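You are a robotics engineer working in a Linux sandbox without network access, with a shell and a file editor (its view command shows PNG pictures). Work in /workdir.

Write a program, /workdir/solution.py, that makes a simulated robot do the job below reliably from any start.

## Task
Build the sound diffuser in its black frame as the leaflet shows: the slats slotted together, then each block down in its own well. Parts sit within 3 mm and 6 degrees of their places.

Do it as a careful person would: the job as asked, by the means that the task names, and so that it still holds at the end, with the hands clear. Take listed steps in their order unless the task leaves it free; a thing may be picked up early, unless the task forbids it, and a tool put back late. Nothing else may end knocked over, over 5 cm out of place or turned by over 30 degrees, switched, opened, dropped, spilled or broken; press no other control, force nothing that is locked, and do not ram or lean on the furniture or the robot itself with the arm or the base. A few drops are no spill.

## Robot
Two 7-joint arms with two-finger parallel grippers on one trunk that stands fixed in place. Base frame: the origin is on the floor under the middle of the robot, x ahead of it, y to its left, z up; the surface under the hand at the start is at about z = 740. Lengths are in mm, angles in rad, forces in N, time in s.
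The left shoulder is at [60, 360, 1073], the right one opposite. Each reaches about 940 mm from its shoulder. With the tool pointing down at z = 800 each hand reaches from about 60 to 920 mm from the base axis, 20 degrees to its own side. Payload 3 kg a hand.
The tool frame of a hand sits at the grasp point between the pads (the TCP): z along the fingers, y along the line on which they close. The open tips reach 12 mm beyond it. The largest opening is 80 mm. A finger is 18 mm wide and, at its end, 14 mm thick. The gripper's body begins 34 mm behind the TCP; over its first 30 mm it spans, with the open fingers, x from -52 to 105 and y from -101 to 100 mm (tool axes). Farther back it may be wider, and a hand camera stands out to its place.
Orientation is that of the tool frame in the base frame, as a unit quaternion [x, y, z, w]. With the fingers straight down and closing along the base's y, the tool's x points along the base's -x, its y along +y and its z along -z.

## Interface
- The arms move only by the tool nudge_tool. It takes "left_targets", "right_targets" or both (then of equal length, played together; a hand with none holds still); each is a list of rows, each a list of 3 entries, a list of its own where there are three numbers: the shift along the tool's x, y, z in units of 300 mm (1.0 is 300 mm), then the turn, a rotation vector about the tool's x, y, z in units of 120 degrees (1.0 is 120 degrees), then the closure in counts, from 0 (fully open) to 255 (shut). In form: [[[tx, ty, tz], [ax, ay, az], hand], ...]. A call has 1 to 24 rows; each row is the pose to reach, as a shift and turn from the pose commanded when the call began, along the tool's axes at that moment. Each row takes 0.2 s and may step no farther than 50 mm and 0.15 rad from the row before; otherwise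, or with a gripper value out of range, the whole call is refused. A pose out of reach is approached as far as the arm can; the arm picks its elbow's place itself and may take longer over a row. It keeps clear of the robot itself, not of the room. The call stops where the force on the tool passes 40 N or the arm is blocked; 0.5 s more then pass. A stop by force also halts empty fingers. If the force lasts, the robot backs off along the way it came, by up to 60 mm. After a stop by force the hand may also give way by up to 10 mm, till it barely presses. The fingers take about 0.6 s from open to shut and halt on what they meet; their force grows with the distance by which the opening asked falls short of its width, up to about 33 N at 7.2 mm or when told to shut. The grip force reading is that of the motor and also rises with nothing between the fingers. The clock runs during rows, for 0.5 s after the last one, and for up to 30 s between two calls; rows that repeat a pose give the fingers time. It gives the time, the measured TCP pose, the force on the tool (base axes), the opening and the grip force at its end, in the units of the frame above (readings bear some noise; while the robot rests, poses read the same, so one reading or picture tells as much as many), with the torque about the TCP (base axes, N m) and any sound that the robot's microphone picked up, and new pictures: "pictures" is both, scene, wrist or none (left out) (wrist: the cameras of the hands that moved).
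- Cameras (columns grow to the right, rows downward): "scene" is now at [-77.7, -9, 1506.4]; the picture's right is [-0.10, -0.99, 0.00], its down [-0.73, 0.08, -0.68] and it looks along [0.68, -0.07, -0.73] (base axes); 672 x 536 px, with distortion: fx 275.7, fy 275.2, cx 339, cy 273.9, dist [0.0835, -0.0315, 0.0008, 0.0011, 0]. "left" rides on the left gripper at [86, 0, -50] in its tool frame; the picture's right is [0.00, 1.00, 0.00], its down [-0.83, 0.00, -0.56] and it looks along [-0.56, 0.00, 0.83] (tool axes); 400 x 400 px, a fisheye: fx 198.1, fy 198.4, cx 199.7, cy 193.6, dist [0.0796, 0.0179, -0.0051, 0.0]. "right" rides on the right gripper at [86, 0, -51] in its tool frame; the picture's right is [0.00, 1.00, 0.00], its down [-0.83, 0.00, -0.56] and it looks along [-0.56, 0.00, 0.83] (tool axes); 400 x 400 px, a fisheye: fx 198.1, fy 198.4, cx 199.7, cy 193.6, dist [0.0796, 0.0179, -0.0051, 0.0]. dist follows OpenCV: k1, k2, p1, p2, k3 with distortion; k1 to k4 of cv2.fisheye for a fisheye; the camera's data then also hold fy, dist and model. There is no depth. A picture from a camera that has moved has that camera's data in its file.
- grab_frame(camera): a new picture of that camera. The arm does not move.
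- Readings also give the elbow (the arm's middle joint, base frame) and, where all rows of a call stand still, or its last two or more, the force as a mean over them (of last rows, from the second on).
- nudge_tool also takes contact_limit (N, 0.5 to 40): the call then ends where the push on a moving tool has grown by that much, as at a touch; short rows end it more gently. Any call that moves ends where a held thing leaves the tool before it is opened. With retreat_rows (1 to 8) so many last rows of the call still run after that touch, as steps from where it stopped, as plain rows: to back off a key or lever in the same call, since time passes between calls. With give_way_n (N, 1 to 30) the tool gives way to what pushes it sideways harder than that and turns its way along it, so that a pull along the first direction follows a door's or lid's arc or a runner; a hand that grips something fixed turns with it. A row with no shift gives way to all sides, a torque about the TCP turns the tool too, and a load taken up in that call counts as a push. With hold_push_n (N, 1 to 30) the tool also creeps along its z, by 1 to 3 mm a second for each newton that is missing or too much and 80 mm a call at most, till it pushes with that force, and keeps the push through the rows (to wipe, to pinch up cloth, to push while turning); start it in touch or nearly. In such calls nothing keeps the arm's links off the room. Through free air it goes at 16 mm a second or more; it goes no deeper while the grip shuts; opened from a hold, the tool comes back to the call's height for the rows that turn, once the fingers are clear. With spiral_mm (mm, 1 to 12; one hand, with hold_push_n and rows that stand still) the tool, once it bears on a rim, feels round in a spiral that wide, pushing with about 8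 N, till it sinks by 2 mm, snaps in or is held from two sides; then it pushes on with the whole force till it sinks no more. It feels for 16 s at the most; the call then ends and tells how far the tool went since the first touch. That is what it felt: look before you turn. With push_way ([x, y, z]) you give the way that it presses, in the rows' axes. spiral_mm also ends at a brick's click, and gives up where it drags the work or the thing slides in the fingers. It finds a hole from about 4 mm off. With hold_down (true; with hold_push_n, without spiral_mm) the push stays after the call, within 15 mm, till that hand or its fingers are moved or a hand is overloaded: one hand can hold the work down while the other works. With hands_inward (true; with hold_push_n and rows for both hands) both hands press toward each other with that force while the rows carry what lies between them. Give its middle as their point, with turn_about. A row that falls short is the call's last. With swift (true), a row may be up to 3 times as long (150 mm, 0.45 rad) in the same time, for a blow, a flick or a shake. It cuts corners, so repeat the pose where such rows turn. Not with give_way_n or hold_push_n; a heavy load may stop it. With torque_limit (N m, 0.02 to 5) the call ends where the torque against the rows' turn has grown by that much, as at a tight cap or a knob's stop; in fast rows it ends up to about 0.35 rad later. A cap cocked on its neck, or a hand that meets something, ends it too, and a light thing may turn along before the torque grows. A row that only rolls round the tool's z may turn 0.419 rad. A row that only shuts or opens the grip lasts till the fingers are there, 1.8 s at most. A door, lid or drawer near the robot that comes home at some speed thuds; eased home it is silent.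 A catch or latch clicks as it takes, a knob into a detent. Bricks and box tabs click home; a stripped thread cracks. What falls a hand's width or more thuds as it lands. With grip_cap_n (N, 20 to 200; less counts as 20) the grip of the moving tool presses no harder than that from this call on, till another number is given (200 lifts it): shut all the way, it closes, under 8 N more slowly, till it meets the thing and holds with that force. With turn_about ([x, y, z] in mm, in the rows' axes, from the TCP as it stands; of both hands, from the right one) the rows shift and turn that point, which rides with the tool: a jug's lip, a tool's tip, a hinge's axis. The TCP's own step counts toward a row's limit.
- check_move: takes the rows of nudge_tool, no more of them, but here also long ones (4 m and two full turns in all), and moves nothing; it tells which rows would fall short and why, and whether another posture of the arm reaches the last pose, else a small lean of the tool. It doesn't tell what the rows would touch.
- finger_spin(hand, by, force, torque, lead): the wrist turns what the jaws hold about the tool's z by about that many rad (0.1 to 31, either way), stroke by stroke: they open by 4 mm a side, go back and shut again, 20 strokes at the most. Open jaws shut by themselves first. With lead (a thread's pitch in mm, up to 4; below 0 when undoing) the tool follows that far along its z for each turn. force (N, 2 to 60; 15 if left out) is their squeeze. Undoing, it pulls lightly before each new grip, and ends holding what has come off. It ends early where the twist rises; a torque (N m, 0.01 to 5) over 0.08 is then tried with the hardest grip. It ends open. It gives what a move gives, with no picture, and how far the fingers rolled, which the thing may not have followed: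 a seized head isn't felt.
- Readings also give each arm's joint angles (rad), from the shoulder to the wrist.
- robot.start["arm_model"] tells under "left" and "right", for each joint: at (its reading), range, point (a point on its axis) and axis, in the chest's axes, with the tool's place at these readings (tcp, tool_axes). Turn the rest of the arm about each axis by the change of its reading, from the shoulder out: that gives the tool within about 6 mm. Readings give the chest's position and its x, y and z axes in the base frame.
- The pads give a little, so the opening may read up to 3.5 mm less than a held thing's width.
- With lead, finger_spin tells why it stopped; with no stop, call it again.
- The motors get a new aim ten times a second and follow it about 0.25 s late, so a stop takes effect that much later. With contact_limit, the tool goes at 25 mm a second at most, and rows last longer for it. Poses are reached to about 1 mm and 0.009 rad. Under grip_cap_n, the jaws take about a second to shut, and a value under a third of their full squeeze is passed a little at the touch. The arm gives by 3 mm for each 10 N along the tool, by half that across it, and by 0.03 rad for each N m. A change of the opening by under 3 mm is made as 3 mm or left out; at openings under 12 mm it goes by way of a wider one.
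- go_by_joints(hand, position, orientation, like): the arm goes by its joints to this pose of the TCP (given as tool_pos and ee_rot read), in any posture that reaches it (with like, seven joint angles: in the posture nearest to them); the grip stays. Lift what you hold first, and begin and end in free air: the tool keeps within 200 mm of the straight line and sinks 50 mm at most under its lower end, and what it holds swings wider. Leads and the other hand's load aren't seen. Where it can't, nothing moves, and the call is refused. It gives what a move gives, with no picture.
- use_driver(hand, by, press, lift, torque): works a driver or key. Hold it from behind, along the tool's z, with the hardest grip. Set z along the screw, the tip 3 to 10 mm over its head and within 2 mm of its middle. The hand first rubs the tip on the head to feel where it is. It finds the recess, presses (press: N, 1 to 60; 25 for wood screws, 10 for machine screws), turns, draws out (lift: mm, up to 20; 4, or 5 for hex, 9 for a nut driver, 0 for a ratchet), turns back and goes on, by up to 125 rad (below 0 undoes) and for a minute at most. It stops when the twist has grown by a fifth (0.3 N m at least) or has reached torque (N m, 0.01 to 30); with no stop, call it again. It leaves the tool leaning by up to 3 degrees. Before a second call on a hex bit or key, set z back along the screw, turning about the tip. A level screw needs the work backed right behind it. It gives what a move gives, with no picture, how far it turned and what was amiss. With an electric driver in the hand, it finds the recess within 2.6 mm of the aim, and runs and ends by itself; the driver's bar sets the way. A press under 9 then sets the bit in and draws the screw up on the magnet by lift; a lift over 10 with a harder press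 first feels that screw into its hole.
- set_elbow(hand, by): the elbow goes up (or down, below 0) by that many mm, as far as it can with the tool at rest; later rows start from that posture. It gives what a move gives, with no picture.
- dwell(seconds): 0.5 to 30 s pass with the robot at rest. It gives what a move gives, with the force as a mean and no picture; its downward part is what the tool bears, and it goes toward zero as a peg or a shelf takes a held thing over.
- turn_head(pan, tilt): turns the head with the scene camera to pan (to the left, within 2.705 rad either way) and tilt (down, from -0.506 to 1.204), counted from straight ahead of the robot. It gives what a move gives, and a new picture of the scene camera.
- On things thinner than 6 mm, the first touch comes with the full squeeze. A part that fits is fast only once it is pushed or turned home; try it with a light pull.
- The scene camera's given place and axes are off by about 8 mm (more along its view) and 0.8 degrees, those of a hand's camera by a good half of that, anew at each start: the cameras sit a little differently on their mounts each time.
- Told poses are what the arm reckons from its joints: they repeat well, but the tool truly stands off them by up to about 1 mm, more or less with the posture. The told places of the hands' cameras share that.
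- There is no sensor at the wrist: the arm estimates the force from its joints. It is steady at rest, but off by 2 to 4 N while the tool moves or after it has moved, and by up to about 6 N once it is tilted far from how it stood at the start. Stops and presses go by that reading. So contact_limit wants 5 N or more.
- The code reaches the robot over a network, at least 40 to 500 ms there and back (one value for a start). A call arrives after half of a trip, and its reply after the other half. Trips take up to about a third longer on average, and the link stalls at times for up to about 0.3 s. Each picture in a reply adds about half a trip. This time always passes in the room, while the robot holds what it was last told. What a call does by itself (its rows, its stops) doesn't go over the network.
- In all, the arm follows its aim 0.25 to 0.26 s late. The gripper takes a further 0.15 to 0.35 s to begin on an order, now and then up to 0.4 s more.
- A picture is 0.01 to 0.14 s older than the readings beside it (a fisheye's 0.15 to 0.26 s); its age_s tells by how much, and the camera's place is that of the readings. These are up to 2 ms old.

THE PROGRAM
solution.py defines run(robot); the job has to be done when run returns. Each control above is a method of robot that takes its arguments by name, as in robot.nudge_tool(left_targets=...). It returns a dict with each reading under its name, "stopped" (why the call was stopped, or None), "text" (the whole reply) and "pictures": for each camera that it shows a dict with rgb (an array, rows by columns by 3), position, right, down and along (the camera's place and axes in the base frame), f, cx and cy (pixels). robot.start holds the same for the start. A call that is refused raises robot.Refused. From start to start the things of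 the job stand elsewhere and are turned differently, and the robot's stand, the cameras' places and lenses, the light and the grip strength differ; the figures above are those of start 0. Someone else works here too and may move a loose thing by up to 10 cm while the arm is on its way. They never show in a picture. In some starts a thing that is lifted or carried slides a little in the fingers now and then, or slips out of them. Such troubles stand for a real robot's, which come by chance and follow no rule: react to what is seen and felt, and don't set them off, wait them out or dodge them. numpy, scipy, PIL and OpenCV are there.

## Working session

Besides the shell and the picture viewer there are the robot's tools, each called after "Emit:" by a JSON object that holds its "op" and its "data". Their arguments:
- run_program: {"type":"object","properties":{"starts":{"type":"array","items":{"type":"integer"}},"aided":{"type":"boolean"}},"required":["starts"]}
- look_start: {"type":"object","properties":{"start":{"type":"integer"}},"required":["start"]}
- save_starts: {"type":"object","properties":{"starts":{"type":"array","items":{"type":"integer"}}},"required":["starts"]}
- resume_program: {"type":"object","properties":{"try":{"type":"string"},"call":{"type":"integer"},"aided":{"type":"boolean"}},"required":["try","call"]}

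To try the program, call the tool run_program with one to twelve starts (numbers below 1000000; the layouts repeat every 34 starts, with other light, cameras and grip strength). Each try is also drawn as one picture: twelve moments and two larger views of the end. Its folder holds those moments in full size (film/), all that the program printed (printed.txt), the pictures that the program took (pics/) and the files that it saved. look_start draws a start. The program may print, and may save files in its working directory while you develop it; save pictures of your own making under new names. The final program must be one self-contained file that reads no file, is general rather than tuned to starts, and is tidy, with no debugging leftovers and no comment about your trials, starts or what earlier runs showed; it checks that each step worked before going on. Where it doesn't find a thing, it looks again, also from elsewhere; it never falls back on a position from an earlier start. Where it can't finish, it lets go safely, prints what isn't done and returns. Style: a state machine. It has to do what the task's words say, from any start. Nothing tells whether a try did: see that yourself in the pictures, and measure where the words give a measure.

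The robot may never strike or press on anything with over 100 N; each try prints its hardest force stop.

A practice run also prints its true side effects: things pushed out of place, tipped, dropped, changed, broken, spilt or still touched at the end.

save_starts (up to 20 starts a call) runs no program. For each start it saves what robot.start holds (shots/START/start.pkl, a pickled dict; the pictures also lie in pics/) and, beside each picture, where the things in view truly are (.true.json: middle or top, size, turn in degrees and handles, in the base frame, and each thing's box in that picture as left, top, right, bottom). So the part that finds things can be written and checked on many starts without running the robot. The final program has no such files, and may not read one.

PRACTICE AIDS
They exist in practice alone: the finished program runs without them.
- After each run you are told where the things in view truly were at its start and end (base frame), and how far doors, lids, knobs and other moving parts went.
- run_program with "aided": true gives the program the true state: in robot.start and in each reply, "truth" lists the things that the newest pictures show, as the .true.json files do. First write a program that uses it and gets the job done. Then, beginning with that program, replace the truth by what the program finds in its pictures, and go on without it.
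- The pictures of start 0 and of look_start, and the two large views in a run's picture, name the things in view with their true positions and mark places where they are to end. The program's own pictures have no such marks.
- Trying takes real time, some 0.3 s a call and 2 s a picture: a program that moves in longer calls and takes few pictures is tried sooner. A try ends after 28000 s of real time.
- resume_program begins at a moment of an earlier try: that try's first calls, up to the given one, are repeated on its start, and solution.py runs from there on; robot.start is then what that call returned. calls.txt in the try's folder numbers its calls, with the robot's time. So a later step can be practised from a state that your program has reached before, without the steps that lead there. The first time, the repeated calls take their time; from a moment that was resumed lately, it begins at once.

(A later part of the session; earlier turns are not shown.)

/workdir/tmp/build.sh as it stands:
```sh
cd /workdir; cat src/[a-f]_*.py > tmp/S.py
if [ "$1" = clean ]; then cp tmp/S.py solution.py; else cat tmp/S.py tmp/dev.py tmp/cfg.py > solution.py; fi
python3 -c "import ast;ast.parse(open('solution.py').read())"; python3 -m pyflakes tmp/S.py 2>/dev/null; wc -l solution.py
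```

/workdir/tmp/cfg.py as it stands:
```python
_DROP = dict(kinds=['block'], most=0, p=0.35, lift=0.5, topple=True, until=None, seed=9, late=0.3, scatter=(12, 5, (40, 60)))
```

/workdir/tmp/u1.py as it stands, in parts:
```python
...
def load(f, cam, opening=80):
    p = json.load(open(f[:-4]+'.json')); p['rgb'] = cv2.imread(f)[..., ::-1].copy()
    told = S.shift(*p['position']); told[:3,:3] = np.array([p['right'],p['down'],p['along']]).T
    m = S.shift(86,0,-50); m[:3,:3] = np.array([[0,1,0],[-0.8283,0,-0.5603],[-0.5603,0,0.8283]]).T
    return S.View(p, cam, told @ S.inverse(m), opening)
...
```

Emit:
{"op": "run_program", "data": {"starts": [167,168,169,170,171,172,173,174,175,176,177,178]}}

```text
start 167: the program ran to its end; ended at 975 s after 396 calls; force stops 0; side effects: none; picture: runs/044_start167/film.png
truly, at the start (base frame, mm): long slat middle [684.0, 355.0, 758.0], turned -90.0 degrees; long slat middle [720.0, 355.0, 758.0], turned -90.0 degrees; short slat middle [540.0, 355.0, 758.0], turned -90.0 degrees; short slat middle [576.0, 355.0, 758.0], turned -90.0 degrees; short slat middle [612.0, 355.0, 758.0], turned -90.0 degrees; short slat middle [648.0, 355.0, 758.0], turned -90.0 degrees; white wooden block middle [546.0, -293.0, 766.0], turned -92.0 degrees; white wooden block middle [549.0, -194.0, 766.0], turned -120.0 degrees; white wooden block middle [405.0, -81.0, 762.0], turned -103.0 degrees; white wooden block middle [616.0, -295.0, 766.0], turned -92.0 degrees; orange wooden block middle [618.0, -225.0, 776.0], turned -92.0 degrees; orange wooden block middle [620.0, -155.0, 776.0], turned -92.0 degrees; orange wooden block middle [686.0, -297.0, 776.0], turned -92.0 degrees; orange wooden block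 middle [688.0, -227.0, 776.0], turned -92.0 degrees; green wooden block middle [690.0, -157.0, 786.0], turned -92.0 degrees; green wooden block middle [756.0, -299.0, 786.0], turned -92.0 degrees
truly, at the end (base frame, mm): long slat middle [633.0, 60.0, 772.0], turned -90.0 degrees; long slat middle [589.0, 60.0, 772.0], turned -90.0 degrees; short slat middle [611.0, 128.0, 772.0], turned 0.0 degrees; short slat middle [611.0, 82.0, 772.0], turned -180.0 degrees; short slat middle [611.0, 37.0, 772.0], turned 0.0 degrees; short slat middle [611.0, -8.0, 772.0], turned -180.0 degrees; white wooden block middle [655.0, 105.0, 780.0], turned -90.0 degrees; white wooden block middle [565.0, 150.0, 780.0], turned -90.0 degrees; white wooden block middle [611.0, -30.0, 780.0], turned -90.0 degrees; white wooden block middle [565.0, 60.0, 780.0], turned -90.0 degrees; orange wooden block middle [657.0, 15.0, 790.0], turned -90.0 degrees; orange wooden block middle [611.0, 151.0, 790.0], turned -90.0 degrees; orange wooden block middle [566.0, 105.0, 790.0], turned -90.0 degrees; orange wooden block middle [566.0, -30.0, 790.0], turned -90.0 degrees; green wooden block middle [656.0, 150.0, 800.0], turned -89.0 degrees; green wooden block middle [657.0, -30.0, 800.0], turned -90.0 degrees
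Placed: long slat, row 1.
Placed: long slat, row 2.
Placed: short slat, column 1.
Placed: short slat, column 2.
Placed: short slat, column 3.
Placed: short slat, column 4.
Placed: white block, row 1, column 2.
Placed: white block, row 2, column 5.
Placed: white block, row 3, column 1.
Placed: white block, row 3, column 3.
Placed: orange block, row 1, column 4.
Placed: orange block, row 2, column 1.
Placed: orange block, row 3, column 2.
Placed: orange block, row 3, column 5.
Placed: green block, row 1, column 1.
Placed: green block, row 1, column 5.
Placed: green block, row 2, column 4.
Placed: brown block, row 1, column 3.
Placed: brown block, row 2, column 2.
Placed: brown block, row 3, column 4.
The diffuser is built.

start 168: the program ran to its end; ended at 832 s after 368 calls; force stops 0; side effects: none; picture: runs/044_start168/film.png
truly, at the start (base frame, mm): long slat middle [684.0, 305.0, 758.0], turned -90.0 degrees; long slat middle [720.0, 305.0, 758.0], turned -90.0 degrees; short slat middle [540.0, 305.0, 758.0], turned -90.0 degrees; short slat middle [576.0, 305.0, 758.0], turned -90.0 degrees; short slat middle [612.0, 305.0, 758.0], turned -90.0 degrees; short slat middle [648.0, 305.0, 758.0], turned -90.0 degrees; white wooden block middle [555.0, -344.0, 766.0], turned -90.0 degrees; white wooden block middle [555.0, -274.0, 766.0], turned -90.0 degrees; white wooden block middle [433.0, -169.0, 762.0], turned -4.0 degrees; white wooden block middle [625.0, -345.0, 766.0], turned -90.0 degrees; orange wooden block middle [625.0, -275.0, 776.0], turned -90.0 degrees; orange wooden block middle [625.0, -205.0, 776.0], turned -90.0 degrees; orange wooden block middle [695.0, -345.0, 776.0], turned -90.0 degrees; orange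 wooden block middle [695.0, -275.0, 776.0], turned -90.0 degrees; green wooden block middle [695.0, -205.0, 786.0], turned -90.0 degrees; green wooden block middle [765.0, -345.0, 786.0], turned -90.0 degrees
truly, at the end (base frame, mm): long slat middle [632.0, 10.0, 772.0], turned -90.0 degrees; long slat middle [587.0, 10.0, 772.0], turned -90.0 degrees; short slat middle [610.0, 78.0, 772.0], turned 0.0 degrees; short slat middle [610.0, 33.0, 772.0], turned 180.0 degrees; short slat middle [610.0, -12.0, 772.0], turned 0.0 degrees; short slat middle [610.0, -58.0, 772.0], turned 0.0 degrees; white wooden block middle [656.0, 56.0, 780.0], turned -90.0 degrees; white wooden block middle [609.0, -79.0, 780.0], turned -90.0 degrees; white wooden block middle [564.0, 101.0, 780.0], turned 0.0 degrees; white wooden block middle [565.0, 11.0, 780.0], turned -90.0 degrees; orange wooden block middle [654.0, -35.0, 790.0], turned -90.0 degrees; orange wooden block middle [609.0, 101.0, 790.0], turned -91.0 degrees; orange wooden block middle [565.0, 56.0, 790.0], turned -90.0 degrees; orange wooden block middle [565.0, -80.0, 790.0], turned -90.0 degrees; green wooden block middle [655.0, 101.0, 800.0], turned -90.0 degrees; green wooden block middle [655.0, -80.0, 800.0], turned -90.0 degrees
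Placed: long slat, row 1.
Placed: long slat, row 2.
Placed: short slat, column 1.
Placed: short slat, column 2.
Placed: short slat, column 3.
Placed: short slat, column 4.
Placed: white block, row 1, column 2.
Placed: white block, row 2, column 5.
Placed: white block, row 3, column 1.
Placed: white block, row 3, column 3.
Placed: orange block, row 1, column 4.
Placed: orange block, row 2, column 1.
Placed: orange block, row 3, column 2.
Placed: orange block, row 3, column 5.
Placed: green block, row 1, column 1.
Placed: green block, row 1, column 5.
Placed: green block, row 2, column 4.
Placed: brown block, row 1, column 3.
Placed: brown block, row 2, column 2.
Placed: brown block, row 3, column 4.
The diffuser is built.

start 169: the program ran to its end; ended at 1198 s after 417 calls; force stops 0; side effects: none; picture: runs/044_start169/film.png
truly, at the start (base frame, mm): long slat middle [684.0, 305.0, 758.0], turned -90.0 degrees; long slat middle [720.0, 305.0, 758.0], turned -90.0 degrees; short slat middle [540.0, 305.0, 758.0], turned -90.0 degrees; short slat middle [576.0, 305.0, 758.0], turned -90.0 degrees; short slat middle [612.0, 305.0, 758.0], turned -90.0 degrees; short slat middle [648.0, 305.0, 758.0], turned -90.0 degrees; white wooden block middle [566.0, -338.0, 766.0], turned -89.0 degrees; white wooden block middle [482.0, -123.0, 762.0], turned -2.0 degrees; white wooden block middle [554.0, -260.0, 766.0], turned 104.0 degrees; white wooden block middle [636.0, -337.0, 766.0], turned -89.0 degrees; orange wooden block middle [635.0, -267.0, 776.0], turned -89.0 degrees; orange wooden block middle [634.0, -197.0, 776.0], turned -89.0 degrees; orange wooden block middle [706.0, -337.0, 776.0], turned -89.0 degrees; orange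 wooden block middle [705.0, -267.0, 776.0], turned -89.0 degrees; green wooden block middle [704.0, -197.0, 786.0], turned -89.0 degrees; green wooden block middle [776.0, -336.0, 786.0], turned -89.0 degrees
truly, at the end (base frame, mm): long slat middle [633.0, 10.0, 772.0], turned -90.0 degrees; long slat middle [588.0, 10.0, 772.0], turned -90.0 degrees; short slat middle [610.0, 78.0, 772.0], turned 0.0 degrees; short slat middle [610.0, 33.0, 772.0], turned -180.0 degrees; short slat middle [610.0, -13.0, 772.0], turned -180.0 degrees; short slat middle [611.0, -57.0, 772.0], turned -180.0 degrees; white wooden block middle [656.0, 56.0, 780.0], turned -90.0 degrees; white wooden block middle [566.0, 100.0, 780.0], turned 0.0 degrees; white wooden block middle [610.0, -80.0, 780.0], turned 90.0 degrees; white wooden block middle [565.0, 9.0, 780.0], turned -90.0 degrees; orange wooden block middle [656.0, -36.0, 790.0], turned -90.0 degrees; orange wooden block middle [610.0, 101.0, 790.0], turned -90.0 degrees; orange wooden block middle [565.0, 55.0, 790.0], turned -90.0 degrees; orange wooden block middle [565.0, -79.0, 790.0], turned -90.0 degrees; green wooden block middle [655.0, 101.0, 800.0], turned -90.0 degrees; green wooden block middle [610.0, -35.0, 800.0], turned 0.0 degrees
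Placed: long slat, row 1.
Placed: long slat, row 2.
Placed: short slat, column 1.
Placed: short slat, column 2.
Placed: short slat, column 3.
Placed: short slat, column 4.
Placed: white block, row 1, column 2.
Placed: white block, row 2, column 5.
Placed: white block, row 3, column 1.
Placed: white block, row 3, column 3.
Placed: orange block, row 1, column 4.
Placed: orange block, row 2, column 1.
Placed: orange block, row 3, column 2.
Placed: orange block, row 3, column 5.
Placed: green block, row 1, column 1.
Trouble: the part has slipped from the fingers.
Placed: green block, row 1, column 5.
Placed: green block, row 2, column 4.
Placed: brown block, row 1, column 3.
Placed: brown block, row 2, column 2.
Placed: brown block, row 3, column 4.
The diffuser is built.

start 170: the program ran to its end; ended at 924 s after 391 calls; force stops 0; side effects: none; picture: runs/044_start170/film.png
truly, at the start (base frame, mm): long slat middle [684.0, 255.0, 758.0], turned -90.0 degrees; long slat middle [720.0, 255.0, 758.0], turned -90.0 degrees; short slat middle [540.0, 255.0, 758.0], turned -90.0 degrees; short slat middle [576.0, 255.0, 758.0], turned -90.0 degrees; short slat middle [612.0, 255.0, 758.0], turned -90.0 degrees; short slat middle [648.0, 255.0, 758.0], turned -90.0 degrees; white wooden block middle [565.0, -387.0, 766.0], turned -91.0 degrees; white wooden block middle [400.0, -272.0, 762.0], turned -42.0 degrees; white wooden block middle [495.0, -251.0, 762.0], turned 53.0 degrees; white wooden block middle [635.0, -389.0, 766.0], turned -91.0 degrees; orange wooden block middle [636.0, -319.0, 776.0], turned -91.0 degrees; orange wooden block middle [637.0, -249.0, 776.0], turned -91.0 degrees; orange wooden block middle [705.0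, -390.0, 776.0], turned -91.0 degrees; orange wooden block middle [706.0, -320.0, 776.0], turned -91.0 degrees; green wooden block middle [707.0, -250.0, 786.0], turned -91.0 degrees; green wooden block middle [775.0, -391.0, 786.0], turned -91.0 degrees
truly, at the end (base frame, mm): long slat middle [631.0, -39.0, 772.0], turned -90.0 degrees; long slat middle [586.0, -39.0, 772.0], turned -90.0 degrees; short slat middle [609.0, 28.0, 772.0], turned 0.0 degrees; short slat middle [608.0, -17.0, 772.0], turned 180.0 degrees; short slat middle [608.0, -61.0, 772.0], turned 0.0 degrees; short slat middle [608.0, -106.0, 772.0], turned 0.0 degrees; white wooden block middle [653.0, 6.0, 780.0], turned -90.0 degrees; white wooden block middle [608.0, -130.0, 780.0], turned 0.0 degrees; white wooden block middle [563.0, 52.0, 780.0], turned 90.0 degrees; white wooden block middle [563.0, -39.0, 780.0], turned -90.0 degrees; orange wooden block middle [652.0, -84.0, 790.0], turned -90.0 degrees; orange wooden block middle [608.0, 51.0, 790.0], turned -90.0 degrees; orange wooden block middle [563.0, 6.0, 790.0], turned -90.0 degrees; orange wooden block middle [563.0, -128.0, 790.0], turned -90.0 degrees; green wooden block middle [653.0, 51.0, 800.0], turned -90.0 degrees; green wooden block middle [654.0, -129.0, 800.0], turned -90.0 degrees
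Placed: long slat, row 1.
Placed: long slat, row 2.
Placed: short slat, column 1.
Placed: short slat, column 2.
Placed: short slat, column 3.
Placed: short slat, column 4.
Placed: white block, row 1, column 2.
Trouble: the fingers have missed the white block.
Placed: white block, row 2, column 5.
Placed: white block, row 3, column 1.
Placed: white block, row 3, column 3.
Placed: orange block, row 1, column 4.
Placed: orange block, row 2, column 1.
Placed: orange block, row 3, column 2.
Placed: orange block, row 3, column 5.
Placed: green block, row 1, column 1.
Placed: green block, row 1, column 5.
Placed: green block, row 2, column 4.
Placed: brown block, row 1, column 3.
Placed: brown block, row 2, column 2.
Placed: brown block, row 3, column 4.
The diffuser is built.

start 171: the program ran to its end; ended at 886 s after 394 calls; force stops 0; side effects: none; picture: runs/044_start171/film.png
truly, at the start (base frame, mm): long slat middle [684.0, 155.0, 758.0], turned -90.0 degrees; long slat middle [720.0, 155.0, 758.0], turned -90.0 degrees; short slat middle [540.0, 155.0, 758.0], turned -90.0 degrees; short slat middle [576.0, 155.0, 758.0], turned -90.0 degrees; short slat middle [612.0, 155.0, 758.0], turned -90.0 degrees; short slat middle [648.0, 155.0, 758.0], turned -90.0 degrees; white wooden block middle [557.0, -463.0, 766.0], turned -91.0 degrees; white wooden block middle [559.0, -393.0, 766.0], turned -91.0 degrees; white wooden block middle [453.0, -299.0, 762.0], turned 76.0 degrees; white wooden block middle [627.0, -465.0, 766.0], turned -91.0 degrees; orange wooden block middle [629.0, -395.0, 776.0], turned -91.0 degrees; orange wooden block middle [631.0, -325.0, 776.0], turned -91.0 degrees; orange wooden block middle [697.0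, -466.0, 776.0], turned -91.0 degrees; orange wooden block middle [699.0, -396.0, 776.0], turned -91.0 degrees; green wooden block middle [701.0, -326.0, 786.0], turned -91.0 degrees; green wooden block middle [767.0, -468.0, 786.0], turned -91.0 degrees
truly, at the end (base frame, mm): long slat middle [633.0, -140.0, 772.0], turned -90.0 degrees; short slat middle [610.0, -73.0, 772.0], turned 0.0 degrees; short slat middle [610.0, -118.0, 772.0], turned 0.0 degrees; short slat middle [610.0, -163.0, 772.0], turned 0.0 degrees; short slat middle [610.0, -208.0, 772.0], turned -180.0 degrees; white wooden block middle [610.0, -231.0, 780.0], turned -90.0 degrees; white wooden block middle [656.0, -95.0, 780.0], turned -90.0 degrees; white wooden block middle [564.0, -50.0, 780.0], turned 90.0 degrees; white wooden block middle [565.0, -140.0, 780.0], turned -90.0 degrees; orange wooden block middle [655.0, -185.0, 790.0], turned -90.0 degrees; orange wooden block middle [610.0, -50.0, 790.0], turned -90.0 degrees; orange wooden block middle [565.0, -95.0, 790.0], turned -90.0 degrees; orange wooden block middle [565.0, -230.0, 790.0], turned -90.0 degrees; green wooden block middle [655.0, -50.0, 800.0], turned -90.0 degrees; green wooden block middle [610.0, -186.0, 800.0], turned -90.0 degrees; green wooden block middle [656.0, -231.0, 800.0], turned -90.0 degrees
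Placed: long slat, row 1.
Placed: long slat, row 2.
Placed: short slat, column 1.
Placed: short slat, column 2.
Placed: short slat, column 3.
Placed: short slat, column 4.
Placed: white block, row 1, column 2.
Placed: white block, row 2, column 5.
Placed: white block, row 3, column 1.
Placed: white block, row 3, column 3.
Placed: orange block, row 1, column 4.
Placed: orange block, row 2, column 1.
Placed: orange block, row 3, column 2.
Placed: orange block, row 3, column 5.
Placed: green block, row 1, column 1.
Placed: green block, row 1, column 5.
Placed: green block, row 2, column 4.
Placed: brown block, row 1, column 3.
Placed: brown block, row 2, column 2.
Placed: brown block, row 3, column 4.
The diffuser is built.

start 172: the program ran to its end; ended at 923 s after 370 calls; force stops 0; side effects: none; picture: runs/044_start172/film.png
truly, at the start (base frame, mm): long slat middle [734.0, 305.0, 758.0], turned -90.0 degrees; long slat middle [770.0, 305.0, 758.0], turned -90.0 degrees; short slat middle [590.0, 305.0, 758.0], turned -90.0 degrees; short slat middle [626.0, 305.0, 758.0], turned -90.0 degrees; short slat middle [662.0, 305.0, 758.0], turned -90.0 degrees; short slat middle [698.0, 305.0, 758.0], turned -90.0 degrees; white wooden block middle [612.0, -330.0, 766.0], turned -90.0 degrees; white wooden block middle [467.0, -242.0, 762.0], turned -180.0 degrees; white wooden block middle [462.0, -167.0, 762.0], turned -110.0 degrees; white wooden block middle [682.0, -330.0, 766.0], turned -90.0 degrees; orange wooden block middle [682.0, -260.0, 776.0], turned -90.0 degrees; orange wooden block middle [682.0, -190.0, 776.0], turned -90.0 degrees; orange wooden block middle [752.0, -330.0, 776.0], turned -90.0 degrees; orange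 wooden block middle [752.0, -260.0, 776.0], turned -90.0 degrees; green wooden block middle [752.0, -190.0, 786.0], turned -90.0 degrees; green wooden block middle [822.0, -330.0, 786.0], turned -90.0 degrees
truly, at the end (base frame, mm): long slat middle [682.0, 10.0, 772.0], turned -90.0 degrees; long slat middle [638.0, 10.0, 772.0], turned -90.0 degrees; short slat middle [660.0, 77.0, 772.0], turned 0.0 degrees; short slat middle [660.0, 32.0, 772.0], turned 180.0 degrees; short slat middle [660.0, -13.0, 772.0], turned -180.0 degrees; short slat middle [660.0, -58.0, 772.0], turned 0.0 degrees; white wooden block middle [660.0, -81.0, 780.0], turned -90.0 degrees; white wooden block middle [705.0, 55.0, 780.0], turned -180.0 degrees; white wooden block middle [615.0, 100.0, 780.0], turned -90.0 degrees; white wooden block middle [616.0, 9.0, 780.0], turned -90.0 degrees; orange wooden block middle [705.0, -34.0, 790.0], turned -90.0 degrees; orange wooden block middle [660.0, 100.0, 790.0], turned -90.0 degrees; orange wooden block middle [615.0, 55.0, 790.0], turned -90.0 degrees; orange wooden block middle [614.0, -80.0, 790.0], turned -90.0 degrees; green wooden block middle [704.0, 99.0, 800.0], turned -90.0 degrees; green wooden block middle [706.0, -81.0, 800.0], turned -90.0 degrees
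Placed: long slat, row 1.
Placed: long slat, row 2.
Placed: short slat, column 1.
Placed: short slat, column 2.
Placed: short slat, column 3.
Placed: short slat, column 4.
Placed: white block, row 1, column 2.
Placed: white block, row 2, column 5.
Placed: white block, row 3, column 1.
Placed: white block, row 3, column 3.
Placed: orange block, row 1, column 4.
Placed: orange block, row 2, column 1.
Placed: orange block, row 3, column 2.
Placed: orange block, row 3, column 5.
Placed: green block, row 1, column 1.
Placed: green block, row 1, column 5.
Placed: green block, row 2, column 4.
Placed: brown block, row 1, column 3.
Placed: brown block, row 2, column 2.
Placed: brown block, row 3, column 4.
The diffuser is built.

start 173: the program ran to its end; ended at 929 s after 387 calls; force stops 0; side effects: none; picture: runs/044_start173/film.png
truly, at the start (base frame, mm): long slat middle [734.0, 355.0, 758.0], turned -90.0 degrees; long slat middle [770.0, 355.0, 758.0], turned -90.0 degrees; short slat middle [590.0, 355.0, 758.0], turned -90.0 degrees; short slat middle [626.0, 355.0, 758.0], turned -90.0 degrees; short slat middle [662.0, 355.0, 758.0], turned -90.0 degrees; short slat middle [698.0, 355.0, 758.0], turned -90.0 degrees; white wooden block middle [612.0, -267.0, 766.0], turned -92.0 degrees; white wooden block middle [506.0, -155.0, 762.0], turned 33.0 degrees; white wooden block middle [527.0, -67.0, 762.0], turned -15.0 degrees; white wooden block middle [682.0, -269.0, 766.0], turned -92.0 degrees; orange wooden block middle [684.0, -199.0, 776.0], turned -92.0 degrees; orange wooden block middle [686.0, -129.0, 776.0], turned -92.0 degrees; orange wooden block middle [752.0, -271.0, 776.0], turned -92.0 degrees; orange wooden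 block middle [754.0, -201.0, 776.0], turned -92.0 degrees; green wooden block middle [756.0, -131.0, 786.0], turned -92.0 degrees; green wooden block middle [822.0, -273.0, 786.0], turned -92.0 degrees
truly, at the end (base frame, mm): long slat middle [682.0, 60.0, 772.0], turned -90.0 degrees; long slat middle [637.0, 61.0, 772.0], turned -90.0 degrees; short slat middle [660.0, 128.0, 772.0], turned 180.0 degrees; short slat middle [659.0, 83.0, 772.0], turned 180.0 degrees; short slat middle [659.0, 38.0, 772.0], turned 0.0 degrees; short slat middle [659.0, -7.0, 772.0], turned 0.0 degrees; white wooden block middle [659.0, -30.0, 780.0], turned -90.0 degrees; white wooden block middle [615.0, 151.0, 780.0], turned 0.0 degrees; white wooden block middle [704.0, 105.0, 780.0], turned 0.0 degrees; white wooden block middle [614.0, 61.0, 780.0], turned -90.0 degrees; orange wooden block middle [703.0, 16.0, 790.0], turned -90.0 degrees; orange wooden block middle [660.0, 151.0, 790.0], turned -90.0 degrees; orange wooden block middle [614.0, 107.0, 790.0], turned -90.0 degrees; orange wooden block middle [613.0, -29.0, 790.0], turned -90.0 degrees; green wooden block middle [704.0, 151.0, 800.0], turned -90.0 degrees; green wooden block middle [705.0, -30.0, 800.0], turned -90.0 degrees
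Placed: long slat, row 1.
Placed: long slat, row 2.
Placed: short slat, column 1.
Placed: short slat, column 2.
Placed: short slat, column 3.
Placed: short slat, column 4.
Placed: white block, row 1, column 2.
Placed: white block, row 2, column 5.
Placed: white block, row 3, column 1.
Trouble: the fingers have missed the white block.
Placed: white block, row 3, column 3.
Placed: orange block, row 1, column 4.
Placed: orange block, row 2, column 1.
Placed: orange block, row 3, column 2.
Placed: orange block, row 3, column 5.
Placed: green block, row 1, column 1.
Placed: green block, row 1, column 5.
Placed: green block, row 2, column 4.
Placed: brown block, row 1, column 3.
Placed: brown block, row 2, column 2.
Placed: brown block, row 3, column 4.
The diffuser is built.

start 174: the program ran to its end; ended at 1007 s after 438 calls; force stops 0; side effects: none; picture: runs/044_start174/film.png
truly, at the start (base frame, mm): long slat middle [684.0, 255.0, 758.0], turned -90.0 degrees; long slat middle [720.0, 255.0, 758.0], turned -90.0 degrees; short slat middle [540.0, 255.0, 758.0], turned -90.0 degrees; short slat middle [576.0, 255.0, 758.0], turned -90.0 degrees; short slat middle [612.0, 255.0, 758.0], turned -90.0 degrees; short slat middle [648.0, 255.0, 758.0], turned -90.0 degrees; white wooden block middle [551.0, -361.0, 766.0], turned -94.0 degrees; white wooden block middle [556.0, -291.0, 766.0], turned -94.0 degrees; white wooden block middle [452.0, -310.0, 762.0], turned -56.0 degrees; white wooden block middle [621.0, -366.0, 766.0], turned -94.0 degrees; orange wooden block middle [626.0, -296.0, 776.0], turned -94.0 degrees; orange wooden block middle [630.0, -226.0, 776.0], turned -94.0 degrees; orange wooden block middle [691.0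, -371.0, 776.0], turned -94.0 degrees; orange wooden block middle [695.0, -301.0, 776.0], turned -94.0 degrees; green wooden block middle [700.0, -231.0, 786.0], turned -94.0 degrees; green wooden block middle [760.0, -376.0, 786.0], turned -94.0 degrees
truly, at the end (base frame, mm): long slat middle [633.0, -40.0, 772.0], turned -90.0 degrees; long slat middle [588.0, -40.0, 772.0], turned -90.0 degrees; short slat middle [610.0, 27.0, 772.0], turned 0.0 degrees; short slat middle [610.0, -18.0, 772.0], turned 0.0 degrees; short slat middle [610.0, -63.0, 772.0], turned 0.0 degrees; short slat middle [610.0, -108.0, 772.0], turned 0.0 degrees; white wooden block middle [655.0, 4.0, 780.0], turned -90.0 degrees; white wooden block middle [610.0, -130.0, 780.0], turned -90.0 degrees; white wooden block middle [564.0, -40.0, 780.0], turned -90.0 degrees; white wooden block middle [565.0, 51.0, 780.0], turned -90.0 degrees; orange wooden block middle [656.0, -85.0, 790.0], turned -90.0 degrees; orange wooden block middle [609.0, 50.0, 790.0], turned -90.0 degrees; orange wooden block middle [565.0, 4.0, 790.0], turned -90.0 degrees; orange wooden block middle [565.0, -131.0, 790.0], turned -90.0 degrees; green wooden block middle [655.0, 50.0, 800.0], turned -90.0 degrees; green wooden block middle [656.0, -130.0, 800.0], turned -90.0 degrees
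Placed: long slat, row 1.
Placed: long slat, row 2.
Placed: short slat, column 1.
Placed: short slat, column 2.
Placed: short slat, column 3.
Placed: short slat, column 4.
Placed: white block, row 1, column 2.
Placed: white block, row 2, column 5.
Trouble: the part has slipped from the fingers.
Placed: white block, row 3, column 1.
Placed: white block, row 3, column 3.
Placed: orange block, row 1, column 4.
Placed: orange block, row 2, column 1.
Placed: orange block, row 3, column 2.
Placed: orange block, row 3, column 5.
Placed: green block, row 1, column 1.
Placed: green block, row 1, column 5.
Placed: green block, row 2, column 4.
Placed: brown block, row 1, column 3.
Placed: brown block, row 2, column 2.
Placed: brown block, row 3, column 4.
The diffuser is built.

start 175: the program ran to its end; ended at 1208 s after 487 calls; force stops 0; side effects: none; picture: runs/044_start175/film.png
truly, at the start (base frame, mm): long slat middle [684.0, 355.0, 758.0], turned -90.0 degrees; long slat middle [720.0, 355.0, 758.0], turned -90.0 degrees; short slat middle [540.0, 355.0, 758.0], turned -90.0 degrees; short slat middle [576.0, 355.0, 758.0], turned -90.0 degrees; short slat middle [612.0, 355.0, 758.0], turned -90.0 degrees; short slat middle [648.0, 355.0, 758.0], turned -90.0 degrees; white wooden block middle [555.0, -275.0, 766.0], turned -90.0 degrees; white wooden block middle [483.0, -85.0, 762.0], turned 4.0 degrees; white wooden block middle [402.0, -139.0, 762.0], turned 99.0 degrees; white wooden block middle [625.0, -275.0, 766.0], turned -90.0 degrees; orange wooden block middle [625.0, -205.0, 776.0], turned -90.0 degrees; orange wooden block middle [625.0, -135.0, 776.0], turned -90.0 degrees; orange wooden block middle [695.0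, -275.0, 776.0], turned -90.0 degrees; orange wooden block middle [695.0, -205.0, 776.0], turned -90.0 degrees; green wooden block middle [695.0, -135.0, 786.0], turned -90.0 degrees; green wooden block middle [765.0, -275.0, 786.0], turned -90.0 degrees
truly, at the end (base frame, mm): long slat middle [632.0, 60.0, 772.0], turned -90.0 degrees; long slat middle [586.0, 60.0, 772.0], turned -90.0 degrees; short slat middle [610.0, 128.0, 772.0], turned 180.0 degrees; short slat middle [609.0, 82.0, 772.0], turned 0.0 degrees; short slat middle [609.0, 38.0, 772.0], turned 0.0 degrees; short slat middle [609.0, -7.0, 772.0], turned 0.0 degrees; white wooden block middle [655.0, 104.0, 780.0], turned -91.0 degrees; white wooden block middle [565.0, 150.0, 780.0], turned 0.0 degrees; white wooden block middle [608.0, -30.0, 780.0], turned 90.0 degrees; white wooden block middle [563.0, 60.0, 780.0], turned -90.0 degrees; orange wooden block middle [655.0, 15.0, 790.0], turned -90.0 degrees; orange wooden block middle [609.0, 151.0, 790.0], turned -91.0 degrees; orange wooden block middle [564.0, 105.0, 790.0], turned -91.0 degrees; orange wooden block middle [563.0, -30.0, 790.0], turned -91.0 degrees; green wooden block middle [654.0, 150.0, 800.0], turned -90.0 degrees; green wooden block middle [654.0, -30.0, 800.0], turned -91.0 degrees
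Placed: long slat, row 1.
Placed: long slat, row 2.
Trouble: the part has slipped from the fingers.
Placed: short slat, column 1.
Placed: short slat, column 2.
Placed: short slat, column 3.
Placed: short slat, column 4.
Placed: white block, row 1, column 2.
Placed: white block, row 2, column 5.
Placed: white block, row 3, column 1.
Placed: white block, row 3, column 3.
Placed: orange block, row 1, column 4.
Trouble: the part has slipped from the fingers.
Placed: orange block, row 2, column 1.
Placed: orange block, row 3, column 2.
Placed: orange block, row 3, column 5.
Placed: green block, row 1, column 1.
Trouble: the part has slipped from the fingers.
Placed: green block, row 1, column 5.
Placed: green block, row 2, column 4.
Trouble: the part has slipped from the fingers.
Placed: brown block, row 1, column 3.
Placed: brown block, row 2, column 2.
Placed: brown block, row 3, column 4.
The diffuser is built.

start 176: the program ran to its end; ended at 854 s after 382 calls; force stops 0; side effects: none; picture: runs/044_start176/film.png
truly, at the start (base frame, mm): long slat middle [734.0, 255.0, 758.0], turned -90.0 degrees; long slat middle [770.0, 255.0, 758.0], turned -90.0 degrees; short slat middle [590.0, 255.0, 758.0], turned -90.0 degrees; short slat middle [626.0, 255.0, 758.0], turned -90.0 degrees; short slat middle [662.0, 255.0, 758.0], turned -90.0 degrees; short slat middle [698.0, 255.0, 758.0], turned -90.0 degrees; white wooden block middle [605.0, -375.0, 766.0], turned -90.0 degrees; white wooden block middle [443.0, -244.0, 762.0], turned 87.0 degrees; white wooden block middle [514.0, -264.0, 762.0], turned 130.0 degrees; white wooden block middle [675.0, -375.0, 766.0], turned -90.0 degrees; orange wooden block middle [675.0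, -305.0, 776.0], turned -90.0 degrees; orange wooden block middle [675.0, -235.0, 776.0], turned -90.0 degrees; orange wooden block middle [745.0, -375.0, 776.0], turned -90.0 degrees; orange wooden block middle [745.0, -305.0, 776.0], turned -90.0 degrees; green wooden block middle [745.0, -235.0, 786.0], turned -90.0 degrees; green wooden block middle [815.0, -375.0, 786.0], turned -90.0 degrees
truly, at the end (base frame, mm): long slat middle [682.0, -40.0, 772.0], turned -90.0 degrees; long slat middle [638.0, -40.0, 772.0], turned -90.0 degrees; short slat middle [660.0, 28.0, 772.0], turned 0.0 degrees; short slat middle [660.0, -17.0, 772.0], turned 0.0 degrees; short slat middle [660.0, -62.0, 772.0], turned 0.0 degrees; short slat middle [660.0, -107.0, 772.0], turned -180.0 degrees; white wooden block middle [704.0, 5.0, 780.0], turned -90.0 degrees; white wooden block middle [660.0, -130.0, 780.0], turned 90.0 degrees; white wooden block middle [614.0, 49.0, 780.0], turned 90.0 degrees; white wooden block middle [615.0, -41.0, 780.0], turned -90.0 degrees; orange wooden block middle [706.0, -86.0, 790.0], turned -90.0 degrees; orange wooden block middle [660.0, 51.0, 790.0], turned -90.0 degrees; orange wooden block middle [614.0, 5.0, 790.0], turned -90.0 degrees; orange wooden block middle [615.0, -130.0, 790.0], turned -90.0 degrees; green wooden block middle [704.0, 51.0, 800.0], turned -90.0 degrees; green wooden block middle [706.0, -130.0, 800.0], turned -90.0 degrees
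Placed: long slat, row 1.
Placed: long slat, row 2.
Placed: short slat, column 1.
Placed: short slat, column 2.
Placed: short slat, column 3.
Placed: short slat, column 4.
Placed: white block, row 1, column 2.
Placed: white block, row 2, column 5.
Placed: white block, row 3, column 1.
Placed: white block, row 3, column 3.
Placed: orange block, row 1, column 4.
Placed: orange block, row 2, column 1.
Placed: orange block, row 3, column 2.
Placed: orange block, row 3, column 5.
Placed: green block, row 1, column 1.
Placed: green block, row 1, column 5.
Placed: green block, row 2, column 4.
Placed: brown block, row 1, column 3.
Placed: brown block, row 2, column 2.
Placed: brown block, row 3, column 4.
The diffuser is built.

start 177: the program ran to its end; ended at 891 s after 371 calls; force stops 0; side effects: none; picture: runs/044_start177/film.png
truly, at the start (base frame, mm): long slat middle [734.0, 155.0, 758.0], turned -90.0 degrees; long slat middle [770.0, 155.0, 758.0], turned -90.0 degrees; short slat middle [590.0, 155.0, 758.0], turned -90.0 degrees; short slat middle [626.0, 155.0, 758.0], turned -90.0 degrees; short slat middle [662.0, 155.0, 758.0], turned -90.0 degrees; short slat middle [698.0, 155.0, 758.0], turned -90.0 degrees; white wooden block middle [605.0, -475.0, 766.0], turned -90.0 degrees; white wooden block middle [441.0, -340.0, 762.0], turned 98.0 degrees; white wooden block middle [539.0, -305.0, 762.0], turned 151.0 degrees; white wooden block middle [675.0, -475.0, 766.0], turned -90.0 degrees; orange wooden block middle [675.0, -405.0, 776.0], turned -90.0 degrees; orange wooden block middle [675.0, -335.0, 776.0], turned -90.0 degrees; orange wooden block middle [745.0, -475.0, 776.0], turned -90.0 degrees; orange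 wooden block middle [745.0, -405.0, 776.0], turned -90.0 degrees; green wooden block middle [745.0, -335.0, 786.0], turned -90.0 degrees; green wooden block middle [815.0, -475.0, 786.0], turned -90.0 degrees
truly, at the end (base frame, mm): long slat middle [683.0, -140.0, 772.0], turned -90.0 degrees; short slat middle [661.0, -73.0, 772.0], turned 0.0 degrees; short slat middle [661.0, -118.0, 772.0], turned 180.0 degrees; short slat middle [661.0, -163.0, 772.0], turned 0.0 degrees; short slat middle [661.0, -208.0, 772.0], turned -180.0 degrees; white wooden block middle [661.0, -231.0, 780.0], turned -90.0 degrees; white wooden block middle [705.0, -96.0, 780.0], turned 90.0 degrees; white wooden block middle [615.0, -51.0, 780.0], turned -180.0 degrees; white wooden block middle [615.0, -141.0, 780.0], turned -90.0 degrees; orange wooden block middle [705.0, -184.0, 790.0], turned -90.0 degrees; orange wooden block middle [660.0, -50.0, 790.0], turned -90.0 degrees; orange wooden block middle [615.0, -95.0, 790.0], turned -90.0 degrees; orange wooden block middle [615.0, -231.0, 790.0], turned -90.0 degrees; green wooden block middle [705.0, -50.0, 800.0], turned -90.0 degrees; green wooden block middle [660.0, -186.0, 800.0], turned -90.0 degrees; green wooden block middle [706.0, -231.0, 800.0], turned -90.0 degrees
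Placed: long slat, row 1.
Placed: long slat, row 2.
Placed: short slat, column 1.
Placed: short slat, column 2.
Placed: short slat, column 3.
Placed: short slat, column 4.
Placed: white block, row 1, column 2.
Placed: white block, row 2, column 5.
Placed: white block, row 3, column 1.
Placed: white block, row 3, column 3.
Placed: orange block, row 1, column 4.
Placed: orange block, row 2, column 1.
Placed: orange block, row 3, column 2.
Placed: orange block, row 3, column 5.
Placed: green block, row 1, column 1.
Placed: green block, row 1, column 5.
Placed: green block, row 2, column 4.
Placed: brown block, row 1, column 3.
Placed: brown block, row 2, column 2.
Placed: brown block, row 3, column 4.
The diffuser is built.

start 178: the program ran to its end; ended at 1048 s after 411 calls; force stops 1, the hardest at 40 N; side effects: none; picture: runs/044_start178/film.png
truly, at the start (base frame, mm): long slat middle [784.0, 255.0, 758.0], turned -90.0 degrees; long slat middle [820.0, 255.0, 758.0], turned -90.0 degrees; short slat middle [640.0, 255.0, 758.0], turned -90.0 degrees; short slat middle [676.0, 255.0, 758.0], turned -90.0 degrees; short slat middle [712.0, 255.0, 758.0], turned -90.0 degrees; short slat middle [748.0, 255.0, 758.0], turned -90.0 degrees; white wooden block middle [655.0, -375.0, 766.0], turned -90.0 degrees; white wooden block middle [514.0, -180.0, 762.0], turned -166.0 degrees; white wooden block middle [509.0, -245.0, 762.0], turned -114.0 degrees; white wooden block middle [725.0, -375.0, 766.0], turned -90.0 degrees; orange wooden block middle [725.0, -305.0, 776.0], turned -90.0 degrees; orange wooden block middle [725.0, -235.0, 776.0], turned -90.0 degrees; orange wooden block middle [795.0, -375.0, 776.0], turned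 -90.0 degrees; orange wooden block middle [795.0, -305.0, 776.0], turned -90.0 degrees; green wooden block middle [795.0, -235.0, 786.0], turned -90.0 degrees; green wooden block middle [865.0, -375.0, 786.0], turned -90.0 degrees
truly, at the end (base frame, mm): long slat middle [732.0, -40.0, 772.0], turned -90.0 degrees; short slat middle [709.0, 28.0, 772.0], turned 0.0 degrees; short slat middle [710.0, -18.0, 772.0], turned -180.0 degrees; short slat middle [710.0, -63.0, 772.0], turned 0.0 degrees; short slat middle [710.0, -108.0, 772.0], turned -180.0 degrees; white wooden block middle [754.0, 4.0, 780.0], turned -90.0 degrees; white wooden block middle [710.0, -130.0, 780.0], turned -180.0 degrees; white wooden block middle [665.0, 50.0, 780.0], turned -90.0 degrees; white wooden block middle [665.0, -41.0, 780.0], turned -90.0 degrees; orange wooden block middle [755.0, -86.0, 790.0], turned -90.0 degrees; orange wooden block middle [709.0, 50.0, 790.0], turned -90.0 degrees; orange wooden block middle [664.0, 5.0, 790.0], turned -90.0 degrees; orange wooden block middle [665.0, -131.0, 790.0], turned -90.0 degrees; green wooden block middle [755.0, 49.0, 800.0], turned -90.0 degrees; green wooden block middle [755.0, -130.0, 800.0], turned -89.0 degrees; green wooden block middle [711.0, -85.0, 800.0], turned -90.0 degrees
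Placed: long slat, row 1.
Placed: long slat, row 2.
Placed: short slat, column 1.
Placed: short slat, column 2.
Placed: short slat, column 3.
Placed: short slat, column 4.
Trouble: the right arm was stopped in row 4 (right hand): the force on the tool passed its limit at 40 N (the readings are from after the stop); the commanded pose is now the measured one.
Placed: white block, row 1, column 2.
Placed: white block, row 2, column 5.
Placed: white block, row 3, column 1.
Placed: white block, row 3, column 3.
Placed: orange block, row 1, column 4.
Placed: orange block, row 2, column 1.
Placed: orange block, row 3, column 2.
Placed: orange block, row 3, column 5.
Placed: green block, row 1, column 1.
Placed: green block, row 1, column 5.
Placed: green block, row 2, column 4.
Placed: brown block, row 1, column 3.
Placed: brown block, row 2, column 2.
Placed: brown block, row 3, column 4.
The diffuser is built.
```

```bash
cd /workdir; ls runs/044_start178/pics/*.png | sed 's/.*\///;s/.png//' | tr '\n' ' ' | cut -c300-800; echo; sed -n 128,150p runs/044_start178/calls.txt | tr '\n' ';'; rm -f tmp/t.png; python - <<'E'
import cv2, numpy as np, glob, json
fs=[f for f in sorted(glob.glob('runs/044_start178/pics/*.png')) if 'scene' not in f]
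i=[k for k,f in enumerate(fs) if 'right' in f and int(f.split('/')[-1][:3])>100][0]
ims=[]
for f in fs[i:i+6]:
    im=cv2.imread(f); cv2.putText(im,f.split('/')[-1],(5,20),0,0.6,(255,0,0),2); ims.append(im); print(f,json.load(open(f[:-4]+'.json'))['position'])
cv2.imwrite('tmp/t.png',np.vstack([np.hstack(ims[i:i+3]) for i in (0,3)]))
E
```

```text
0_left 112_left 118_left 121_left 131_left 133_left 139_left 142_left 151_left 153_left 159_left 163_left 172_left 176_right 182_right 185_right 194_right 200_right 202_left 203_left 204_left 205_left 206_left 209_right 210_right 211_right 215_left 221_left 224_left 230_left 235_right 240_right 243_right 250_right 253_right 258_right 262_right 268_right 270_right 276_right 279_right 285_right 287_right 293_right 296_right 302_right 304_right 310_right 313_right 319_right 321_right 327_right 330_r

128 366.7 s nudge_tool;129 368.3 s nudge_tool;130 369.7 s nudge_tool;131 374.9 s nudge_tool;132 380.1 s nudge_tool;133 383.5 s nudge_tool;134 385.2 s nudge_tool;135 386.2 s nudge_tool;136 387.8 s nudge_tool;137 390.0 s nudge_tool;138 396.1 s nudge_tool;139 397.9 s nudge_tool;140 398.2 s check_move;141 401.2 s nudge_tool;142 402.3 s nudge_tool;143 407.2 s nudge_tool;144 409.3 s nudge_tool;145 411.3 s nudge_tool;146 414.6 s nudge_tool;147 416.1 s nudge_tool;148 420.1 s nudge_tool;149 421.6 s nudge_tool;150 422.9 s nudge_tool;runs/044_start178/pics/176_right.png [561.5, -375.3, 917.0]
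runs/044_start178/pics/182_right.png [662.3, 2.6, 946.4]
runs/044_start178/pics/185_right.png [661.4, 5.6, 868.6]
runs/044_start178/pics/194_right.png [437.1, -18.2, 949.2]
runs/044_start178/pics/200_right.png [437.4, -19.4, 919.9]
runs/044_start178/pics/202_left.png [672.6, 12.4, 959.3]
```

View /workdir/tmp/t.png

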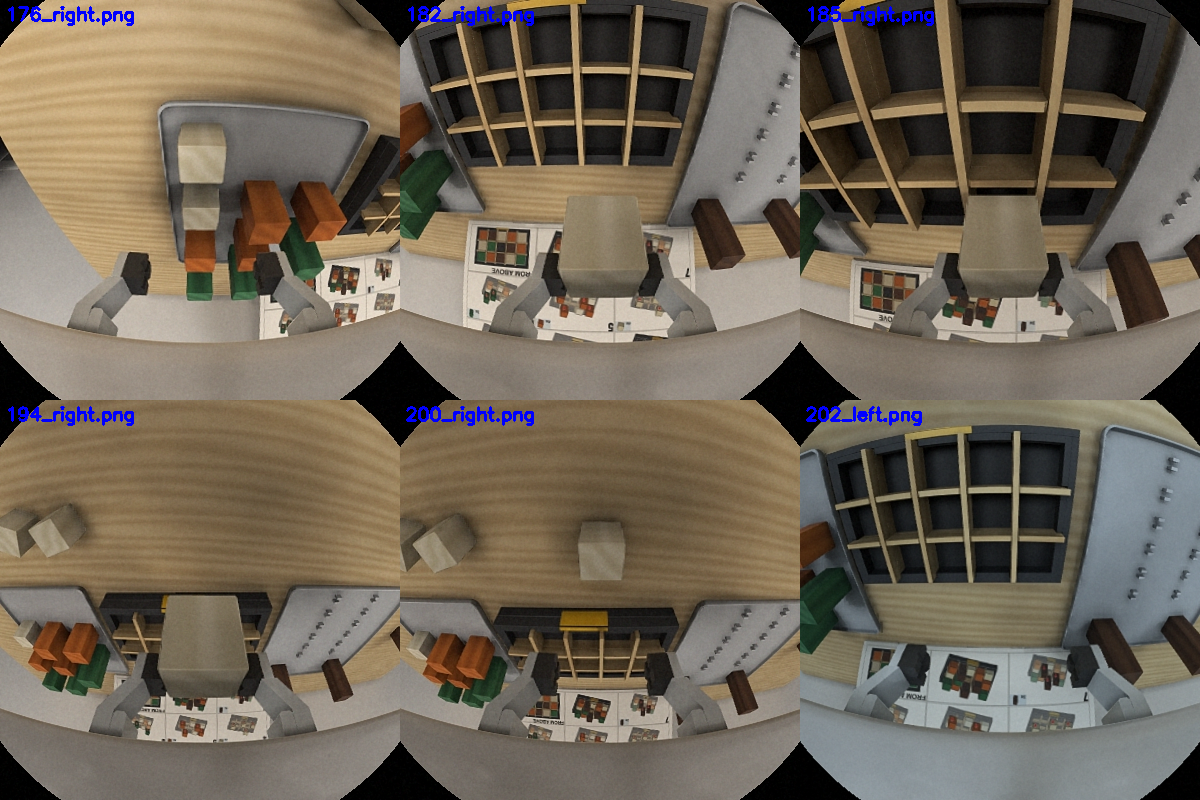

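```bash
cd /workdir && cp solution.py tmp/solution_044.py && cp -r src tmp/src_044 && sh tmp/build.sh && sed -n 151,175p runs/044_start178/calls.txt | tr '\n' ';' && sed -n '/^def way_in/,/^def [a-z_]*(.*$/p' tmp/S.py | head -40
```

```text
1968 solution.py
151 427.3 s nudge_tool;152 428.8 s nudge_tool;153 430.6 s nudge_tool;154 434.7 s nudge_tool;155 437.1 s nudge_tool;156 439.1 s go_by_joints;157 443.5 s nudge_tool;158 444.8 s nudge_tool;159 450.4 s nudge_tool;160 454.6 s nudge_tool;161 456.2 s nudge_tool;162 458.6 s nudge_tool;163 461.7 s nudge_tool;164 466.1 s nudge_tool;165 470.2 s nudge_tool;166 474.4 s nudge_tool;167 477.0 s nudge_tool;168 479.4 s nudge_tool;169 483.3 s nudge_tool;170 485.6 s nudge_tool;171 488.2 s nudge_tool;172 490.6 s nudge_tool;173 494.9 s nudge_tool;174 496.1 s go_by_joints;175 496.4 s check_move;def way_in(part, grip):
    """The rows, in the seat's axes, by which a part gets between the walls that then guide it.

    A slat has next to no play. So the end under the camera dips into its notch first, a little short
    of the notch's back, and slides up to it; then the other end comes down. All the while the slat
    weaves from side to side, so that an end that bears on the rim drops in.
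    """
    hover = entry_height(part) + 4
    if not part.is_slat:
        return [shift(z=height) for height in np.linspace(hover, 5, 19)]
    length, side = part.shape.size[0], np.sign(grip[0, 0])
    corner = shift(side * length / 2, 0, -SLAT_HEIGHT / 2)
    stations = np.array([(-2, hover, 15), (-2, 9, 15), (1, 9, 15), (1, 9, 0), (0, 7, 0)])
    rows = [row for a, b in itertools.pairwise(stations)
            for row in np.linspace(a, b, int(1.2 * abs(b - a).max()) + 2)]
    return [corner @ shift(side * outward, 1.4 * np.sin(k), height) @ turn(y=side * rise / length) @ inverse(corner)
            for k, (outward, height, rise) in enumerate(rows)]


def hand(tool, opening):
```

Emit:
{"op": "run_program", "data": {"starts": [178]}}

```text
start 178: the program ran to its end; ended at 989 s after 390 calls; force stops 0; side effects: none; picture: runs/045_start178/film.png
truly, at the start (base frame, mm): long slat middle [784.0, 255.0, 758.0], turned -90.0 degrees; long slat middle [820.0, 255.0, 758.0], turned -90.0 degrees; short slat middle [640.0, 255.0, 758.0], turned -90.0 degrees; short slat middle [676.0, 255.0, 758.0], turned -90.0 degrees; short slat middle [712.0, 255.0, 758.0], turned -90.0 degrees; short slat middle [748.0, 255.0, 758.0], turned -90.0 degrees; white wooden block middle [655.0, -375.0, 766.0], turned -90.0 degrees; white wooden block middle [514.0, -180.0, 762.0], turned -166.0 degrees; white wooden block middle [509.0, -245.0, 762.0], turned -114.0 degrees; white wooden block middle [725.0, -375.0, 766.0], turned -90.0 degrees; orange wooden block middle [725.0, -305.0, 776.0], turned -90.0 degrees; orange wooden block middle [725.0, -235.0, 776.0], turned -90.0 degrees; orange wooden block middle [795.0, -375.0, 776.0], turned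 -90.0 degrees; orange wooden block middle [795.0, -305.0, 776.0], turned -90.0 degrees; green wooden block middle [795.0, -235.0, 786.0], turned -90.0 degrees; green wooden block middle [865.0, -375.0, 786.0], turned -90.0 degrees
truly, at the end (base frame, mm): long slat middle [733.0, -40.0, 772.0], turned -90.0 degrees; short slat middle [711.0, 27.0, 772.0], turned 0.0 degrees; short slat middle [711.0, -18.0, 772.0], turned 0.0 degrees; short slat middle [711.0, -62.0, 772.0], turned 0.0 degrees; short slat middle [711.0, -108.0, 772.0], turned -180.0 degrees; white wooden block middle [755.0, 5.0, 780.0], turned -90.0 degrees; white wooden block middle [665.0, 50.0, 780.0], turned -180.0 degrees; white wooden block middle [710.0, -130.0, 780.0], turned -90.0 degrees; white wooden block middle [665.0, -40.0, 780.0], turned -90.0 degrees; orange wooden block middle [755.0, -85.0, 790.0], turned -90.0 degrees; orange wooden block middle [711.0, 50.0, 790.0], turned -90.0 degrees; orange wooden block middle [666.0, 4.0, 790.0], turned -90.0 degrees; orange wooden block middle [666.0, -130.0, 790.0], turned -90.0 degrees; green wooden block middle [755.0, 50.0, 800.0], turned -90.0 degrees; green wooden block middle [756.0, -129.0, 800.0], turned -90.0 degrees; green wooden block middle [710.0, -84.0, 800.0], turned -89.0 degrees
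Trouble: the fingers have missed the white block.
The diffuser is built.
```

```bash
cd /workdir && cat > solution.py <<'E'
def run(robot):
    s = robot.start
    print(s.get("stopped"), {k: s[k] for k in s if k.startswith("right") or k == "time_s"})
E
grep -n -B1 -A3 "end at" runs/045_start178/log.txt | sed -n 1,0p; grep -A22 "^== .* white block, row 1, column 2" runs/045_start178/log.txt | cut -c1-170 | tail -24
```

```text
65-   touch 22 free short of end [0.3 0.5 4.3] F [-4.6, 1.1, 8.3] T [0.12, -0.04, 0.0]
== right white block, row 1, column 2 from [ 655.7 -375.1  763.1][-0.  -0.   0.2] to [757.1   3.  779.6][-0.  -0.   0.2] grip [ 0.   0.  21.9][  0. -10.   0.] cost 1.8 op
#141 t395 APPROACH
   examine white block 0.88 moved [-0.   0.7 -0. ][-0.  -0.  -0.2]
#142 t399 GRASP
   touch 7 free short of end [0.3 0.1 0.7] F [-1.5, 0.1, 0.7] T [0.03, -0.06, 0.11]
   width 37.8
#145 t407 CARRY
   grip 0.81 part moved in tool [-1.7 -0.3 -0.4][-0.  -0.3  0. ]
   frame 0.9 [711.5 -40.1 739.3][ 0.  -0.2  0.3]
#147 t412 ALIGN
   touch 8 free short of end [ 0.4 -0.  -0.1] F [-1.3, -0.6, -0.6] T [0.04, -0.15, 0.11]
   grip 0.79 part moved in tool [0. 0. 0.][0. 0. 0.]
   frame 0.81 [711.4 -40.2 738.9][ 0.  -0.2  0.3]
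#150 t419 INSERT
   touch 9 free short of end [ 0.8 -0.2  0.5] F [1.5, -0.2, 0.4] T [-0.05, -0.11, 0.16]
   touch 12 free short of end [ 0.9 -0.1  3.8] F [-1.0, -1.8, 6.2] T [-0.02, 0.02, 0.16]
   end at [ 1.   0.  -1.1][-0.2 -0.1 -0.1] tries 0
#154 t427 RELEASE
#156 t431 CHECK
   frame 0.85 [711.6 -39.7 738.7][-0.1 -0.1  0.3]
   examine white block 0.87 moved [-0.2 -0.4 -1.7][ 0. -0.  0.]
#156 t431 PLAN
== right white block, row 2, column 5 from [ 508.8 -245.7  762.3][ -0.   -0.  -24.7] to [ 711.9 -129.6  779.3][-0.1 -0.1  0.3] grip [ 0.   0.  20.5][ 0. -0.  0.] cost 0.9
```

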